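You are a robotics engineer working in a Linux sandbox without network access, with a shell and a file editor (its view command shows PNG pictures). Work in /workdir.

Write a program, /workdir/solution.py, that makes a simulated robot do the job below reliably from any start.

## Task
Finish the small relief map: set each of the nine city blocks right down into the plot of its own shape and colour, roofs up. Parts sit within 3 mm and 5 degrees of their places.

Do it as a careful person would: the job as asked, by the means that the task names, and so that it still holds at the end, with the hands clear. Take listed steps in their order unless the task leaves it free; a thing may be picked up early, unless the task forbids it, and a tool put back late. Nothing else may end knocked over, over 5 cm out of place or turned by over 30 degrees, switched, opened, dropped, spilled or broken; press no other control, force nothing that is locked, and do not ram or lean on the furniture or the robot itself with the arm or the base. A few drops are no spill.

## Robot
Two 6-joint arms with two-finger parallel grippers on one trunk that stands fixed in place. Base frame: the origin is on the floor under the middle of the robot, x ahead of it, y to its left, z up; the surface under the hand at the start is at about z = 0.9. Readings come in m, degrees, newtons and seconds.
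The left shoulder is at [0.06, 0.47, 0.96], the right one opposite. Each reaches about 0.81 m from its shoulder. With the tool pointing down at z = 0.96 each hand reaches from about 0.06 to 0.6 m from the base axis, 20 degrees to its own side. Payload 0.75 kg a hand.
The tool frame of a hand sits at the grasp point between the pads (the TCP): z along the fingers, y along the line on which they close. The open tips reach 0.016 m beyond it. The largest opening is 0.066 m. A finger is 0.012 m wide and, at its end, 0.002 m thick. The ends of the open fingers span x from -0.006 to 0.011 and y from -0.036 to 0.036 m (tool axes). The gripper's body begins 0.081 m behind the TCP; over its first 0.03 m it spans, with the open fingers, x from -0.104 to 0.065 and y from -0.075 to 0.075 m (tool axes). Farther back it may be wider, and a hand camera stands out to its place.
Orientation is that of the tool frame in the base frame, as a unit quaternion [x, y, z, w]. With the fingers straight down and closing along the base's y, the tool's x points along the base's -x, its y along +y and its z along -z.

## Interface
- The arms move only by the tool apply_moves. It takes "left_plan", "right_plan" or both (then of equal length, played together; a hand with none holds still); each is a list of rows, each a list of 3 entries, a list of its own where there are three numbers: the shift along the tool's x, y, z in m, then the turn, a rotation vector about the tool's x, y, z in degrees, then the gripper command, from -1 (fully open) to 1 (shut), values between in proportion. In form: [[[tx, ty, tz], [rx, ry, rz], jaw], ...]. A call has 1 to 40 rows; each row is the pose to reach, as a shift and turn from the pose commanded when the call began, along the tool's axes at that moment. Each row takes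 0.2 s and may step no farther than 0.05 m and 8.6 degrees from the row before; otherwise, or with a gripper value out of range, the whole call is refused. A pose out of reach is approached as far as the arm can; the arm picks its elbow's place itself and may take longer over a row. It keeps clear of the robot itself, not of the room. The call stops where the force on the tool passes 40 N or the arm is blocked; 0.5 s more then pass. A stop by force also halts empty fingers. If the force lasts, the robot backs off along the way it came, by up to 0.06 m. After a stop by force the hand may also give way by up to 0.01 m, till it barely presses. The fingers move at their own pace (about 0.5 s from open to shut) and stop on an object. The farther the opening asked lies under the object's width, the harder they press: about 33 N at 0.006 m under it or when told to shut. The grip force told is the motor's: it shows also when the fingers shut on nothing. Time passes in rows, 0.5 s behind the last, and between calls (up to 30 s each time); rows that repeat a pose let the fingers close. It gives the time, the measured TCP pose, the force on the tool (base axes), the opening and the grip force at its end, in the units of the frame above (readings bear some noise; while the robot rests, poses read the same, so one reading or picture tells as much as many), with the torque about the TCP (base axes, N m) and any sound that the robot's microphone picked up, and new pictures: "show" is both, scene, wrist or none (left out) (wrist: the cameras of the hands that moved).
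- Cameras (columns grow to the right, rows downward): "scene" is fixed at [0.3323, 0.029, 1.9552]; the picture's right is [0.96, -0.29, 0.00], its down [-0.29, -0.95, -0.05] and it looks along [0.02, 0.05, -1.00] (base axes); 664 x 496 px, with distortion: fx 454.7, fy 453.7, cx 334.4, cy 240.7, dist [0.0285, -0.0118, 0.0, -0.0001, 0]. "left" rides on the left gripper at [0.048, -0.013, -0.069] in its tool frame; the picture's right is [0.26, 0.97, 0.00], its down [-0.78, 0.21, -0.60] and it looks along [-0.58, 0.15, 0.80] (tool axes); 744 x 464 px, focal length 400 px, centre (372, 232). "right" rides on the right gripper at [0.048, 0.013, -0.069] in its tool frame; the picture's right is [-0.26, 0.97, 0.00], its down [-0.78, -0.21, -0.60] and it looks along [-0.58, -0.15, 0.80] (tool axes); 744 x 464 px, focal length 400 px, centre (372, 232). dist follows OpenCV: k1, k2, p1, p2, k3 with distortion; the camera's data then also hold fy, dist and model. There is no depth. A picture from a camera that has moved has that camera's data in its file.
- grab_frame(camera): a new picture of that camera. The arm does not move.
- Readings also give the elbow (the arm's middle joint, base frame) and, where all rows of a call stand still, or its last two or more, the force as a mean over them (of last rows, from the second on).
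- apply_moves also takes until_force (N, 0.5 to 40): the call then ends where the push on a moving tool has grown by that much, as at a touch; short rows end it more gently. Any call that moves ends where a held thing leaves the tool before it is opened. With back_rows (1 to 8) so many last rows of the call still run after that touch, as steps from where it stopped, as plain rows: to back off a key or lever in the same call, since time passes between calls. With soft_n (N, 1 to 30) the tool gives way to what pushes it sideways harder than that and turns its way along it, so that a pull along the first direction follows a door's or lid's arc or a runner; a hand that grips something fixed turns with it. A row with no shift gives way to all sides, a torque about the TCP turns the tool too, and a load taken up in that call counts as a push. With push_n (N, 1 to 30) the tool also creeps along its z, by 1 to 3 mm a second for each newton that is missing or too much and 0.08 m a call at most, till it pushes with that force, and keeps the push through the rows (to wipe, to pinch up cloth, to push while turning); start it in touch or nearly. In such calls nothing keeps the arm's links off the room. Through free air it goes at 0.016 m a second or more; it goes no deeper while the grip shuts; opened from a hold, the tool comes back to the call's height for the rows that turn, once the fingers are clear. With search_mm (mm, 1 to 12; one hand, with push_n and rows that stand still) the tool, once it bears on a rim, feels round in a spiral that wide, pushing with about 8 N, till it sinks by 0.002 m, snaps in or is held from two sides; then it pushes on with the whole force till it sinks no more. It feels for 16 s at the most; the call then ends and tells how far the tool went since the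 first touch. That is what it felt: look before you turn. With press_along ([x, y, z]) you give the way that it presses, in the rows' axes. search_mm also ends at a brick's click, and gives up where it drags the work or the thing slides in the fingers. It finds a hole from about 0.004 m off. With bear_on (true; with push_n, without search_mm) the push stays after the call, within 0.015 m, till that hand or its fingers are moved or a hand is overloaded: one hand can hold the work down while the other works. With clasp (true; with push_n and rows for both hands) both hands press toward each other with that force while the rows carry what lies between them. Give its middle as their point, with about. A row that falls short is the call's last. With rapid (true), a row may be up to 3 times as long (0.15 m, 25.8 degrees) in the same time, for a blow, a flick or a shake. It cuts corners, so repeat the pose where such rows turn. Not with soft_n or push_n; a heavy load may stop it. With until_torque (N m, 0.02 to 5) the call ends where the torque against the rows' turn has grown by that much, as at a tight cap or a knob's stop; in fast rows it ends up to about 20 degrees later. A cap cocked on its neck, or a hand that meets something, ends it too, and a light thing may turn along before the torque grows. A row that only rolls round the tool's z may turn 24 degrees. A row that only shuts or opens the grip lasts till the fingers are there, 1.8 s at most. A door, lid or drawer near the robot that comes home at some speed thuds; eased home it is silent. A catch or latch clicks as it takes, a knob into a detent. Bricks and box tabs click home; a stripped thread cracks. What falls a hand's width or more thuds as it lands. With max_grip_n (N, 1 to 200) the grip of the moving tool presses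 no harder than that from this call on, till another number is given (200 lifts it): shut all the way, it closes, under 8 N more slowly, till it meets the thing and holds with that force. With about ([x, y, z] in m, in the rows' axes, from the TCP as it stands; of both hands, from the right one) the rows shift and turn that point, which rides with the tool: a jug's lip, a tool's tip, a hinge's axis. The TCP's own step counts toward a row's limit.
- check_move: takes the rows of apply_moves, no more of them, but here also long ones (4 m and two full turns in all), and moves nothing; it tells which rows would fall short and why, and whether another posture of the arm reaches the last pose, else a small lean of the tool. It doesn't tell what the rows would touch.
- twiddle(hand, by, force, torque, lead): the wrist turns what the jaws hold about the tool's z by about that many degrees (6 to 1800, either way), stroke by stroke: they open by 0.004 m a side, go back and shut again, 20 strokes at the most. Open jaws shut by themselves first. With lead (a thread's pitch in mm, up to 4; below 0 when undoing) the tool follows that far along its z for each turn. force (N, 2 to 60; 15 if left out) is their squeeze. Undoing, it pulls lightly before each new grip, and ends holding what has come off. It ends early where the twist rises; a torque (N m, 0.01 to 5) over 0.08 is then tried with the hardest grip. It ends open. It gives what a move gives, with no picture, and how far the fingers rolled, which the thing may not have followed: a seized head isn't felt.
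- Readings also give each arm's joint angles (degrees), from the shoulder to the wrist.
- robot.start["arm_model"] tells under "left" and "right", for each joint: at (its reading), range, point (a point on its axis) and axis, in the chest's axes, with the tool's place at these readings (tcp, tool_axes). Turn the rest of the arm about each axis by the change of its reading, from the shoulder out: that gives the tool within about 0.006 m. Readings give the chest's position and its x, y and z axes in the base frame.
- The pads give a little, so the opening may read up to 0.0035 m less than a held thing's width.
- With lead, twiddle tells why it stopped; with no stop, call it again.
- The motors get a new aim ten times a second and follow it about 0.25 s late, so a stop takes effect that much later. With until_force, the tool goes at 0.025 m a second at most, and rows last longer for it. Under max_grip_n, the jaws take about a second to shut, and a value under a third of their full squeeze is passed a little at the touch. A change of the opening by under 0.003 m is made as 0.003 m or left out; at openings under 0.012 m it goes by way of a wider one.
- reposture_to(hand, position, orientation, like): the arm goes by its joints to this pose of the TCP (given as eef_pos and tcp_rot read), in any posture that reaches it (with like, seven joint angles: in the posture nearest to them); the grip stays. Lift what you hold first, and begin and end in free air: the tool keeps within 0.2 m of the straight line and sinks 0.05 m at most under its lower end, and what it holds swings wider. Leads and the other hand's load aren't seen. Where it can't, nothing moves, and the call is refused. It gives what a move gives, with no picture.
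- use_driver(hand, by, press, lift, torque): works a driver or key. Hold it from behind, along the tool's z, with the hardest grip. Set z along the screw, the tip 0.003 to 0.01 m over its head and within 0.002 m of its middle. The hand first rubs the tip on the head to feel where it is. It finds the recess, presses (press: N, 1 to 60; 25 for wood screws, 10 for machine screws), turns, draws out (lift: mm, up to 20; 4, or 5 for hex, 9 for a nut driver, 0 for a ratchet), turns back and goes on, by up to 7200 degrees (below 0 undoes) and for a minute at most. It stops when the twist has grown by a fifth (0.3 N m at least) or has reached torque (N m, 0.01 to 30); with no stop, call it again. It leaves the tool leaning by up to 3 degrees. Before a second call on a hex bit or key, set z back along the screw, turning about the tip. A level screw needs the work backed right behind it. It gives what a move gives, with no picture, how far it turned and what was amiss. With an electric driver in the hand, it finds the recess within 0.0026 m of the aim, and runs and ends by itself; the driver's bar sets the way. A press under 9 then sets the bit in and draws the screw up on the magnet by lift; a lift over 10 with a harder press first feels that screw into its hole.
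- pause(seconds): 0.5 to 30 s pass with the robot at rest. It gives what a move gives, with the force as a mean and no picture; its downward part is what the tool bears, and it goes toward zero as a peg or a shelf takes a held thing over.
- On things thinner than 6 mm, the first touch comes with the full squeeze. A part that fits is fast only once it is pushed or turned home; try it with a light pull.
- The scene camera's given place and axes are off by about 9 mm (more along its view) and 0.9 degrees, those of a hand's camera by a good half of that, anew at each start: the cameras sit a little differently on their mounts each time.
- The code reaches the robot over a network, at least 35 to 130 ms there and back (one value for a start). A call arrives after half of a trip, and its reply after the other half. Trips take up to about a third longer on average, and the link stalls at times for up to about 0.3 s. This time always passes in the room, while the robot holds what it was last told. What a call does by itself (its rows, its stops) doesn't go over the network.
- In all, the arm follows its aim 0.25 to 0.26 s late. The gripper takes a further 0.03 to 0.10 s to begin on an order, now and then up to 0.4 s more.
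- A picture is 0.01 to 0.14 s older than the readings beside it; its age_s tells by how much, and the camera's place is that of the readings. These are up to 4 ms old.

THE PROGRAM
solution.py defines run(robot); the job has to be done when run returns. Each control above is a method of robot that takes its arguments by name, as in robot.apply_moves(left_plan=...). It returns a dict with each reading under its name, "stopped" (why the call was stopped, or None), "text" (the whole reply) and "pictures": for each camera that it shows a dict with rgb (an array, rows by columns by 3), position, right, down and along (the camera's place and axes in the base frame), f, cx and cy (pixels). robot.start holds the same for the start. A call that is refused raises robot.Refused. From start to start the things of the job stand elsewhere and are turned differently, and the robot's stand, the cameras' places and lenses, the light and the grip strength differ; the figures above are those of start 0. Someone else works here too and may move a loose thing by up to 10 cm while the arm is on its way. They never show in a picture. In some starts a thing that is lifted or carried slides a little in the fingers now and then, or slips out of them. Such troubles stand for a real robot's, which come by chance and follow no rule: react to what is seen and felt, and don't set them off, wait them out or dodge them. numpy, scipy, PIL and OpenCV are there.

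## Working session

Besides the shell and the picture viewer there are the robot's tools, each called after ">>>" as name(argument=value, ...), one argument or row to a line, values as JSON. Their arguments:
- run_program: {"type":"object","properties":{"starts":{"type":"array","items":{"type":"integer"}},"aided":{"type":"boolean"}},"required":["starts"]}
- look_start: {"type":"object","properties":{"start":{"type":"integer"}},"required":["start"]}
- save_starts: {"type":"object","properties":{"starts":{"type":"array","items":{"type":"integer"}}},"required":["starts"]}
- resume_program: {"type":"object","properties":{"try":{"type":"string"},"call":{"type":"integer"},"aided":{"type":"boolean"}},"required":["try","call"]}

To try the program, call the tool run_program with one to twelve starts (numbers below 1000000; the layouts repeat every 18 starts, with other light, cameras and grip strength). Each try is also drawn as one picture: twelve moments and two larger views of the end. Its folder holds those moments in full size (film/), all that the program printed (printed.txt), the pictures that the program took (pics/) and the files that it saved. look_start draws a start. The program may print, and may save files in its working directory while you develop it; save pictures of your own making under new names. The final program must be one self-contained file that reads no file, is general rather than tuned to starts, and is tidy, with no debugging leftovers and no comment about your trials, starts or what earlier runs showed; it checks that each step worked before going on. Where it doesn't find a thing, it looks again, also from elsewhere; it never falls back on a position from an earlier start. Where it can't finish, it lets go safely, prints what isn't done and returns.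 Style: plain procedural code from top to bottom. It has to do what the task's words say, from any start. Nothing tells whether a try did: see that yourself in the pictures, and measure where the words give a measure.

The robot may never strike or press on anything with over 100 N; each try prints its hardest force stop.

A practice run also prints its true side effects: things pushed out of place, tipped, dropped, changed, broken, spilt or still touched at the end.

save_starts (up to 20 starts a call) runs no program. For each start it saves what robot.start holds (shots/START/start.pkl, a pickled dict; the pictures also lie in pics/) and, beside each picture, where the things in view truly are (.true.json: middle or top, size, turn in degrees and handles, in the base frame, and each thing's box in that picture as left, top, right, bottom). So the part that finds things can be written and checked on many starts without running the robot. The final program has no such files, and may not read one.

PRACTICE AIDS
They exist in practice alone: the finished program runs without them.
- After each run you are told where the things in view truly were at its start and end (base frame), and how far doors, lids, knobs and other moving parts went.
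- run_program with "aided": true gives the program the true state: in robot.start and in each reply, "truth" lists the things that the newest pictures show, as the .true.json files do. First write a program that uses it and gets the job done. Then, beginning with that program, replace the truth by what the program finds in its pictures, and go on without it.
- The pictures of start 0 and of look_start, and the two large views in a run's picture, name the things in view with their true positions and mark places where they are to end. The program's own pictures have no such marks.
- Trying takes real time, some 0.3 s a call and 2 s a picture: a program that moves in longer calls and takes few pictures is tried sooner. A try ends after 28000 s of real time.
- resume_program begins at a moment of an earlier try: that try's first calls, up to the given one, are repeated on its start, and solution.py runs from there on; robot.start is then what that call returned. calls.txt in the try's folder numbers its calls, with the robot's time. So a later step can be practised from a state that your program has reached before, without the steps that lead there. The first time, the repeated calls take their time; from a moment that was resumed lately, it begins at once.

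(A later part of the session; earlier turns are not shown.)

View /workdir/dev/m.png

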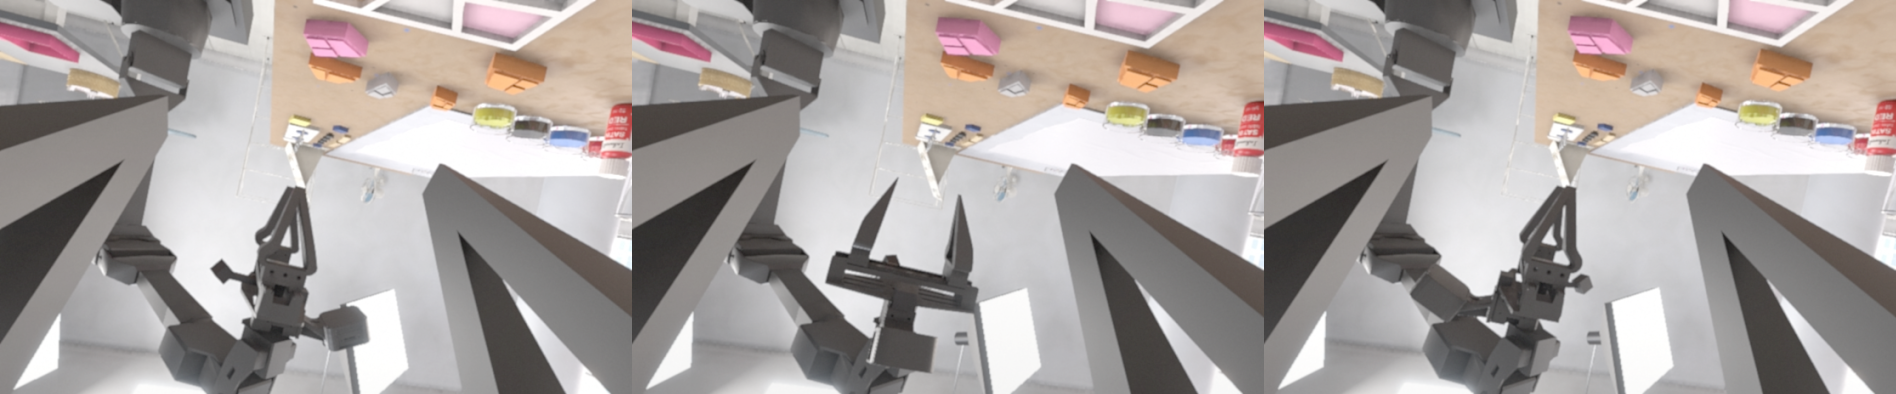

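```bash
cd /workdir; ls -la . dev runs; cat dev/kin.py
```

```text
.:
total 36
drwxr-xr-x  7 agent agent 4096 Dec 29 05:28 .
drwxr-xr-x 22 root  root  4096 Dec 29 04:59 ..
drwxr-xr-x  2 agent agent 4096 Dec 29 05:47 dev
drwxr-xr-x  2 agent agent 4096 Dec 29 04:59 pics
drwxr-xr-x  9 agent agent 4096 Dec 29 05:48 runs
drwxr-xr-x 20 agent agent 4096 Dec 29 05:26 shots
-rw-r--r--  1 agent agent 3966 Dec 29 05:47 solution.py
drwxr-xr-x  3 agent agent 4096 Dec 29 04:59 start0

dev:
total 114772
drwxr-xr-x 2 agent agent      4096 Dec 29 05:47 .
drwxr-xr-x 7 agent agent      4096 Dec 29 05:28 ..
-rw-r--r-- 1 agent agent      1620 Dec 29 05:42 blk0.py
-rw-r--r-- 1 agent agent      2480 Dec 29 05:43 blk1.pkl
-rw-r--r-- 1 agent agent      4963 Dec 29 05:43 blk1.py
-rw-r--r-- 1 agent agent 105706200 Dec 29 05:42 blkobs.pkl
-rw-r--r-- 1 agent agent    888218 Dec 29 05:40 board0.pkl
-rw-r--r-- 1 agent agent      4466 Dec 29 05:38 board0.py
-rw-r--r-- 1 agent agent   1077192 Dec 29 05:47 board1.pkl
-rw-r--r-- 1 agent agent      3590 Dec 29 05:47 board1.py
-rw-r--r-- 1 agent agent      1489 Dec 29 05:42 cal.pkl
-rw-r--r-- 1 agent agent      4618 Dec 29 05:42 finger0.py
-rw-r--r-- 1 agent agent      1670 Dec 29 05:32 kin.py
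-rw-r--r-- 1 agent agent    903738 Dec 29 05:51 m.png
-rw-r--r-- 1 agent agent       821 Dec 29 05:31 ml.py
-rw-r--r-- 1 agent agent       869 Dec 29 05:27 mont.py
-rw-r--r-- 1 agent agent   2820895 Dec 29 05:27 mont0.png
-rw-r--r-- 1 agent agent   3089327 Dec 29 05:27 mont1.png
-rw-r--r-- 1 agent agent   2950305 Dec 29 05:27 mont2.png
-rw-r--r-- 1 agent agent       811 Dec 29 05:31 rect.py
-rw-r--r-- 1 agent agent       847 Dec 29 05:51 t.py
-rw-r--r-- 1 agent agent      6498 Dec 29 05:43 vis.py

runs:
total 36
drwxr-xr-x 9 agent agent 4096 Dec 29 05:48 .
drwxr-xr-x 7 agent agent 4096 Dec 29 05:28 ..
drwxr-xr-x 3 agent agent 4096 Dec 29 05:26 002_start1
drwxr-xr-x 4 agent agent 4096 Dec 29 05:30 003_start7
drwxr-xr-x 4 agent agent 4096 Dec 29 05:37 004_start11
drwxr-xr-x 4 agent agent 4096 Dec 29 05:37 004_start2
drwxr-xr-x 4 agent agent 4096 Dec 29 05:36 004_start3
drwxr-xr-x 4 agent agent 4096 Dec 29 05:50 005_start10
drwxr-xr-x 4 agent agent 4096 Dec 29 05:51 005_start13
import numpy as np
from scipy.spatial.transform import Rotation as Rot

def rot(axis, deg):
    return Rot.from_euler(axis, deg, degrees=True).as_matrix()

def frame(R=np.eye(3), p=(0, 0, 0)):
    T = np.eye(4); T[:3, :3] = R; T[:3, 3] = p
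    return T

def inv(T):
    return frame(T[:3, :3].T, -T[:3, :3].T @ T[:3, 3])

def pose(r, h):
    return frame(Rot.from_quat(r[h+'_tcp_rot']).as_matrix(), r[h+'_eef_pos'])

def mk(p, yaw, tilt):
    return frame(rot('z', yaw) @ rot('y', 180 - tilt), p)

SH = {'left': np.array([0.06, 0.47, 0.96]), 'right': np.array([0.06, -0.47, 0.96])}
UP, FORE, HAND, OFF = 0.3059, 0.3000, 0.1997, 11.31

def fk(h, q):
    """q: azimuth, shoulder, elbow, roll, pitch, turn (right arm's signs)"""
    A = rot('z', q[0])
    p = SH[h] + A @ rot('y', q[1] + OFF)[:, 2] * UP
    F = A @ rot('y', q[1] + q[2])
    R = F @ rot('z', q[3]) @ rot('y', q[4]) @ rot('z', q[5])
    return frame(R, p + F[:, 2] * FORE + R[:, 2] * HAND)

def ik(h, T):
    w = T[:3, 3] - HAND * T[:3, 2] - SH[h]
    d = np.linalg.norm(w)
    if d > UP + FORE: return None
    az = np.degrees(np.arctan2(w[1], w[0]))
    bend = np.degrees(np.arccos((d*d - UP**2 - FORE**2) / (2*UP*FORE)))
    sh = np.degrees(np.arctan2(np.hypot(w[0], w[1]), w[2]) - np.arccos((d*d + UP**2 - FORE**2) / (2*UP*d))) - OFF
    el = bend + OFF
    M = (rot('z', az) @ rot('y', sh + el)).T @ T[:3, :3]
    return np.array([az, sh, el, np.degrees(np.arctan2(M[1, 2], M[0, 2])), np.degrees(np.arccos(M[2, 2])), np.degrees(np.arctan2(M[2, 1], -M[2, 0]))])

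def joints(r, h):
    q = np.array(r[h + '_joint angles'])[[0, 1, 3, 4, 5, 6]]
    return q * ([-1, 1, 1, -1, 1, -1] if h == 'left' else 1)
```

```bash
cd /workdir; cat dev/vis.py; cat solution.py
```

```text
import cv2
import numpy as np
from kin import *

def apply(T, P):
    return P @ T[:3, :3].T + T[:3, 3]

def twist(v):
    return frame(Rot.from_rotvec(v[3:]).as_matrix(), v[:3])

def untwist(T):
    return np.r_[T[:3, 3], Rot.from_matrix(T[:3, :3]).as_rotvec()]

def make_view(pic):
    R = np.array([pic['right'], pic['down'], pic['along']], float).T
    img = cv2.GaussianBlur(np.asarray(pic['rgb'], np.float32), (0, 0), 0.7)
    return dict(img=img, T=frame(Rot.from_matrix(R).as_matrix(), pic['position']), f=np.array([pic['f'], pic.get('fy', pic['f'])]),
                c=np.array([pic['cx'], pic['cy']]) - 0.5, dist=np.array(pic.get('dist', np.zeros(5)), float))

def project(view, P):
    x = P[..., :2] / np.maximum(P[..., 2:], 1e-3)
    k = view['dist']
    if k.any():
        r2 = np.minimum((x ** 2).sum(-1, keepdims=True), 2.0)
        x = x * (1 + r2 * (k[0] + r2 * (k[1] + r2 * k[4])))
    return x * view['f'] + view['c']

def sample(img, uv):
    flat = uv.reshape(-1, 2).astype(np.float32)
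    n = len(flat)
    flat = np.pad(flat, ((0, -n % 1024 or 1024), (0, 0))).reshape(-1, 1024, 2)
    out = cv2.remap(img, flat, None, cv2.INTER_LINEAR, borderMode=cv2.BORDER_REPLICATE)
    return out.reshape((-1,) + img.shape[2:])[:n].reshape(uv.shape[:-1] + img.shape[2:])

def inside(view, uv, margin=3):
    h, w = view['img'].shape[:2]
    return (uv[..., 0] > margin) & (uv[..., 0] < w - 1 - margin) & (uv[..., 1] > margin) & (uv[..., 1] < h - 1 - margin)

def ring(quad, z):
    P = np.c_[quad, np.full(len(quad), z)]
    return np.stack([P, np.roll(P, -1, 0)], 1)

def prism_edges(quad, z0, z1):
    lo, hi = ring(quad, z0), ring(quad, z1)
    return np.concatenate([hi, lo, np.stack([lo[:, 0], hi[:, 0]], 1)])

def prism_planes(quad, z0, z1):
    e = np.roll(quad, -1, 0) - quad
    n = np.c_[e[:, 1], -e[:, 0]] / np.linalg.norm(e, axis=1)[:, None]
    return np.vstack([np.c_[n, np.zeros(4), (n * quad).sum(1)], [0, 0, 1, z1], [0, 0, -1, -z0]])

def move_planes(T, planes, grow=0.0):
    n = planes[..., :3] @ T[:3, :3].T
    return np.concatenate([n, (planes[..., 3] + n @ T[:3, 3] + grow)[..., None]], -1)

def hidden(P, solids):
    """Which camera-frame points lie behind one of the convex solids."""
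    if not len(solids):
        return np.zeros(len(P), bool)
    a = (P @ solids[..., :3].reshape(-1, 3).T).reshape(len(P), *solids.shape[:2])
    t = solids[..., 3] / np.where(np.abs(a) < 1e-12, 1e-12, a)
    return (np.where(a < 0, t, 0).max(2) < np.where(a >= 0, t, 1).min(2).clip(max=1)).any(1)

def edge_points(view, edges, T, solids, step):
    """Visible points along the edges: object points, edge numbers, pixels, normals."""
    length = np.linalg.norm(edges[:, 1] - edges[:, 0], axis=1)
    depth = np.maximum(np.linalg.norm(apply(T, edges.mean(1)), axis=1), 0.05)
    count = np.maximum((length / depth * view['f'][0] / step).astype(int), 1)
    k = np.repeat(np.arange(len(edges)), count)
    s = (np.arange(len(k)) - np.repeat(np.cumsum(count) - count, count) + 1) / (count[k] + 1)
    d = edges[k, 1] - edges[k, 0]
    P = edges[k, 0] + s[:, None] * d
    C = apply(T, P)
    uv = project(view, C)
    t = project(view, apply(T, P + 0.01 * d)) - uv
    t /= np.linalg.norm(t, axis=1)[:, None] + 1e-12
    ok = inside(view, uv) & (C[:, 2] > 0.02)
    ok[ok] = ~hidden(C[ok], solids)
    return P[ok], k[ok], uv[ok], np.c_[-t[:, 1], t[:, 0]][ok]

def profiles(img, uv, n, reach):
    s = np.arange(-reach - 2, reach + 3)
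    t = np.c_[n[:, 1], -n[:, 0]]
    g = uv[:, None, None] + s[None, :, None, None] * n[:, None, None] + np.array([-1.5, 0, 1.5])[None, None, :, None] * t[:, None, None]
    p = sample(img, g).mean(2)
    return (p[:, 2:] - p[:, :-2]) / 2

def peaks(g, reach):
    s = np.arange(-reach, reach + 1)
    mid = g[:, 1:-1]
    score = np.where((mid >= g[:, :-2]) & (mid >= g[:, 2:]), np.sqrt(np.maximum(mid, 0)), 0) * np.exp(-0.5 * (s / reach) ** 2)
    i = score.argmax(1); j = np.arange(len(g))
    a, b, c = g[j, i], g[j, i + 1], g[j, i + 2]
    return s[i] + np.clip(0.5 * (a - c) / np.minimum(a - 2 * b + c, -1e-6), -0.5, 0.5), np.where(score[j, i] > 0, b, 0)

def pose_jacobian(view, T, P, n):
    C = apply(T, P)
    a = n * view['f'] / C[:, 2:]
    g = np.c_[a, -(a * C[:, :2]).sum(1) / C[:, 2]] @ T[:3, :3]
    return np.c_[g, np.cross(P, g)]

def solve_pose(view, T, P, n, target, weight, T0, info, scale):
    for _ in range(4):
        e = ((target - project(view, apply(T, P))) * n).sum(1)
        w = weight / (1 + (e / scale) ** 2) ** 2 / scale ** 2
        J = pose_jacobian(view, T, P, n)
        H = J.T @ (J * w[:, None]) * 0.1 + info
        T = T @ twist(np.linalg.solve(H, J.T @ (w * e) * 0.1 + info @ untwist(inv(T) @ T0)))
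    return T, H, e

def spread(mm, deg):
    return np.diag(1 / np.r_[np.ones(3) * mm / 1000, np.radians(np.ones(3) * deg)] ** 2)

def draw(view, edges, T, solids, im=None, col=(0, 255, 0), z=1):
    if im is None:
        im = cv2.resize(view['img'][:, :, ::-1].astype(np.uint8), None, fx=z, fy=z, interpolation=cv2.INTER_CUBIC)
    for u in edge_points(view, edges, T, solids, 3)[2]:
        u = (u + 0.5) * z - 0.5
        cv2.circle(im, (int(round(u[0])), int(round(u[1]))), 0 if z < 3 else 1, col, -1)
    return im

def finger_edges(width):
    """Outline of the two finger ends in the tool frame; the finger lies to the same side of every edge."""
    out = []
    for s in (1, -1):
        y = width * 500
        tip_far, tip_near, tip_out = [0.4, s * y, 12.5], [10.2, s * y, 12.5], [10.2, s * (y + 2.05), 12.5]
        e = np.array([[[-12.05, s * (y + 3.4), -22.5], tip_far], [tip_far, tip_near], [tip_out, [17.35, s * (y + 17.05), -22.5]]])
        out.append(e if s < 0 else e[:, ::-1])
    return np.concatenate(out) / 1000

def finger_solids(width):
    out = []
    for s in (1, -1):
        y = width * 500
        out.append([[0, 0, 1, 12.5], [0, 0, -1, 58], [1, 0, 0.204, 12.75], [-1, 0, 0.356, 4.05], [0, -s, -0.099, -y - 1.24], [0, s, 0.429, y + 7.4]])
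        out.append([[0.5, 0, 1, -16], [0, 0, -1, 58], [1, 0, 0, 26], [-1, 0, 0, 0], [0, -s, -0.099, -y - 1.24], [0, s, 0, y + 27]])
    out = np.array(out) * [1, 1, 1, 0.001]
    return out / np.linalg.norm(out[..., :3], axis=2, keepdims=True)

def inset(quad, d):
    pl = prism_planes(quad, 0, 1)[:4]
    return np.array([np.linalg.solve(pl[[i - 1, i], :2], pl[[i - 1, i], 3] - d) for i in range(4)])

def centroid(q):
    m = cv2.moments(np.float32(q * 1000))
    return np.array([m['m10'], m['m01']]) / m['m00'] / 1000
import numpy as np
from scipy.spatial.transform import Rotation as Rot

def rot(axis, deg):
    return Rot.from_euler(axis, deg, degrees=True).as_matrix()

def frame(R=np.eye(3), p=(0, 0, 0)):
    T = np.eye(4); T[:3, :3] = R; T[:3, 3] = p
    return T

def inv(T):
    return frame(T[:3, :3].T, -T[:3, :3].T @ T[:3, 3])

def pose(r, h):
    return frame(Rot.from_quat(r[h+'_tcp_rot']).as_matrix(), r[h+'_eef_pos'])

def mk(p, yaw, tilt):
    return frame(rot('z', yaw) @ rot('y', 180 - tilt), p)

SH = {'left': np.array([0.06, 0.47, 0.96]), 'right': np.array([0.06, -0.47, 0.96])}
UP, FORE, HAND, OFF = 0.3059, 0.3000, 0.1997, 11.31

def fk(h, q):
    """q: azimuth, shoulder, elbow, roll, pitch, turn (right arm's signs)"""
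    A = rot('z', q[0])
    p = SH[h] + A @ rot('y', q[1] + OFF)[:, 2] * UP
    F = A @ rot('y', q[1] + q[2])
    R = F @ rot('z', q[3]) @ rot('y', q[4]) @ rot('z', q[5])
    return frame(R, p + F[:, 2] * FORE + R[:, 2] * HAND)

def ik(h, T):
    w = T[:3, 3] - HAND * T[:3, 2] - SH[h]
    d = np.linalg.norm(w)
    if d > UP + FORE: return None
    az = np.degrees(np.arctan2(w[1], w[0]))
    bend = np.degrees(np.arccos((d*d - UP**2 - FORE**2) / (2*UP*FORE)))
    sh = np.degrees(np.arctan2(np.hypot(w[0], w[1]), w[2]) - np.arccos((d*d + UP**2 - FORE**2) / (2*UP*d))) - OFF
    el = bend + OFF
    M = (rot('z', az) @ rot('y', sh + el)).T @ T[:3, :3]
    return np.array([az, sh, el, np.degrees(np.arctan2(M[1, 2], M[0, 2])), np.degrees(np.arccos(M[2, 2])), np.degrees(np.arctan2(M[2, 1], -M[2, 0]))])

def joints(r, h):
    q = np.array(r[h + '_joint angles'])[[0, 1, 3, 4, 5, 6]]
    return q * ([-1, 1, 1, -1, 1, -1] if h == 'left' else 1)

import pickle
def run(robot):
    log = []
    cmd = {h: pose(robot.start, h) for h in ('left','right')}
    def play(h, path, jaw=-1, show='none', tag=None):
        while path:
            part, path = path[:30], path[30:]
            rows = []
            for P in part:
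                D = inv(cmd[h]) @ P
                rows.append([D[:3,3].tolist(), Rot.from_matrix(D[:3,:3]).as_rotvec(degrees=True).tolist(), jaw])
            r = robot.apply_moves(**{h+'_plan': rows}, show='none' if path else show)
            cmd[h] = part[-1]
            if 'out of reach' in r['text'] or r['stopped']: print(tag, r['text']); cmd[h] = pose(r,h); break
        log.append(dict(h=h, cmd=cmd[h], r=r, jaw=jaw, tag=tag))
        return r
    def go(h, T, hold=3, **kw):
        q0, q1 = ik(h, cmd[h]), ik(h, T)
        n = int(max(np.linalg.norm(T[:3,3]-cmd[h][:3,3])/0.03, np.abs(q1-q0)[[0,3,4,5]].sum()/7.5))+1
        path = []
        for k in range(1,n+1):
            P = fk(h, q0+(q1-q0)*k/n); P[:3,3] = cmd[h][:3,3]+(T[:3,3]-cmd[h][:3,3])*k/n
            path.append(P)
        return play(h, path+[T]*hold, **kw)
    rng = np.random.default_rng(1)
    go('left', mk([0.2,0.5,1.15],0,0))
    h='right'
    for T in (mk([0.4,-0.15,0.99],90,0), mk([0.45,0.0,1.0],-90,-30)):
        go(h,T)
        q0 = ik(h,T)
        for k in range(4): go(h,T,tag='creep')
        for s in list(np.arange(0,2.01,0.2))+list(np.arange(1.8,-1.01,-0.2)):
            go(h, fk(h,q0+s*np.array([1,-1,1,1,1,1])), hold=1, tag='ramp')
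        q = q0.copy()
        for k in range(20):
            go(h, fk(h,q0+rng.uniform(-1.5,1.5,6)), hold=1+k%3, tag='rand')
        for k in range(6):
            go(h, fk(h,q0+rng.uniform(-1.5,1.5,6)), hold=1, tag='rand')
            amp = np.array([0.6,0.6,0.8,1,1,1])
            rep = 1+k%3
            play(h, [fk(h,q0+amp*a*(-1)**i) for i,a in enumerate(np.linspace(1.5,0.2,10)) for _ in range(rep)]+[T]*2, tag='dither')
    go(h, mk([0.3,-0.22,1.12],0,0))
    go('left', mk([0.28,0.06,1.1],-90,55), show='both', tag='view')
    go(h, mk([0.3,-0.22,1.12],90,0))
    go('left', cmd['left'], show='both', tag='view')
    go(h, mk([0.3,-0.22,1.12],180,0))
    go('left', cmd['left'], show='both', tag='view')
    pickle.dump(dict(start=robot.start, log=log), open('log.pkl','wb'))
```

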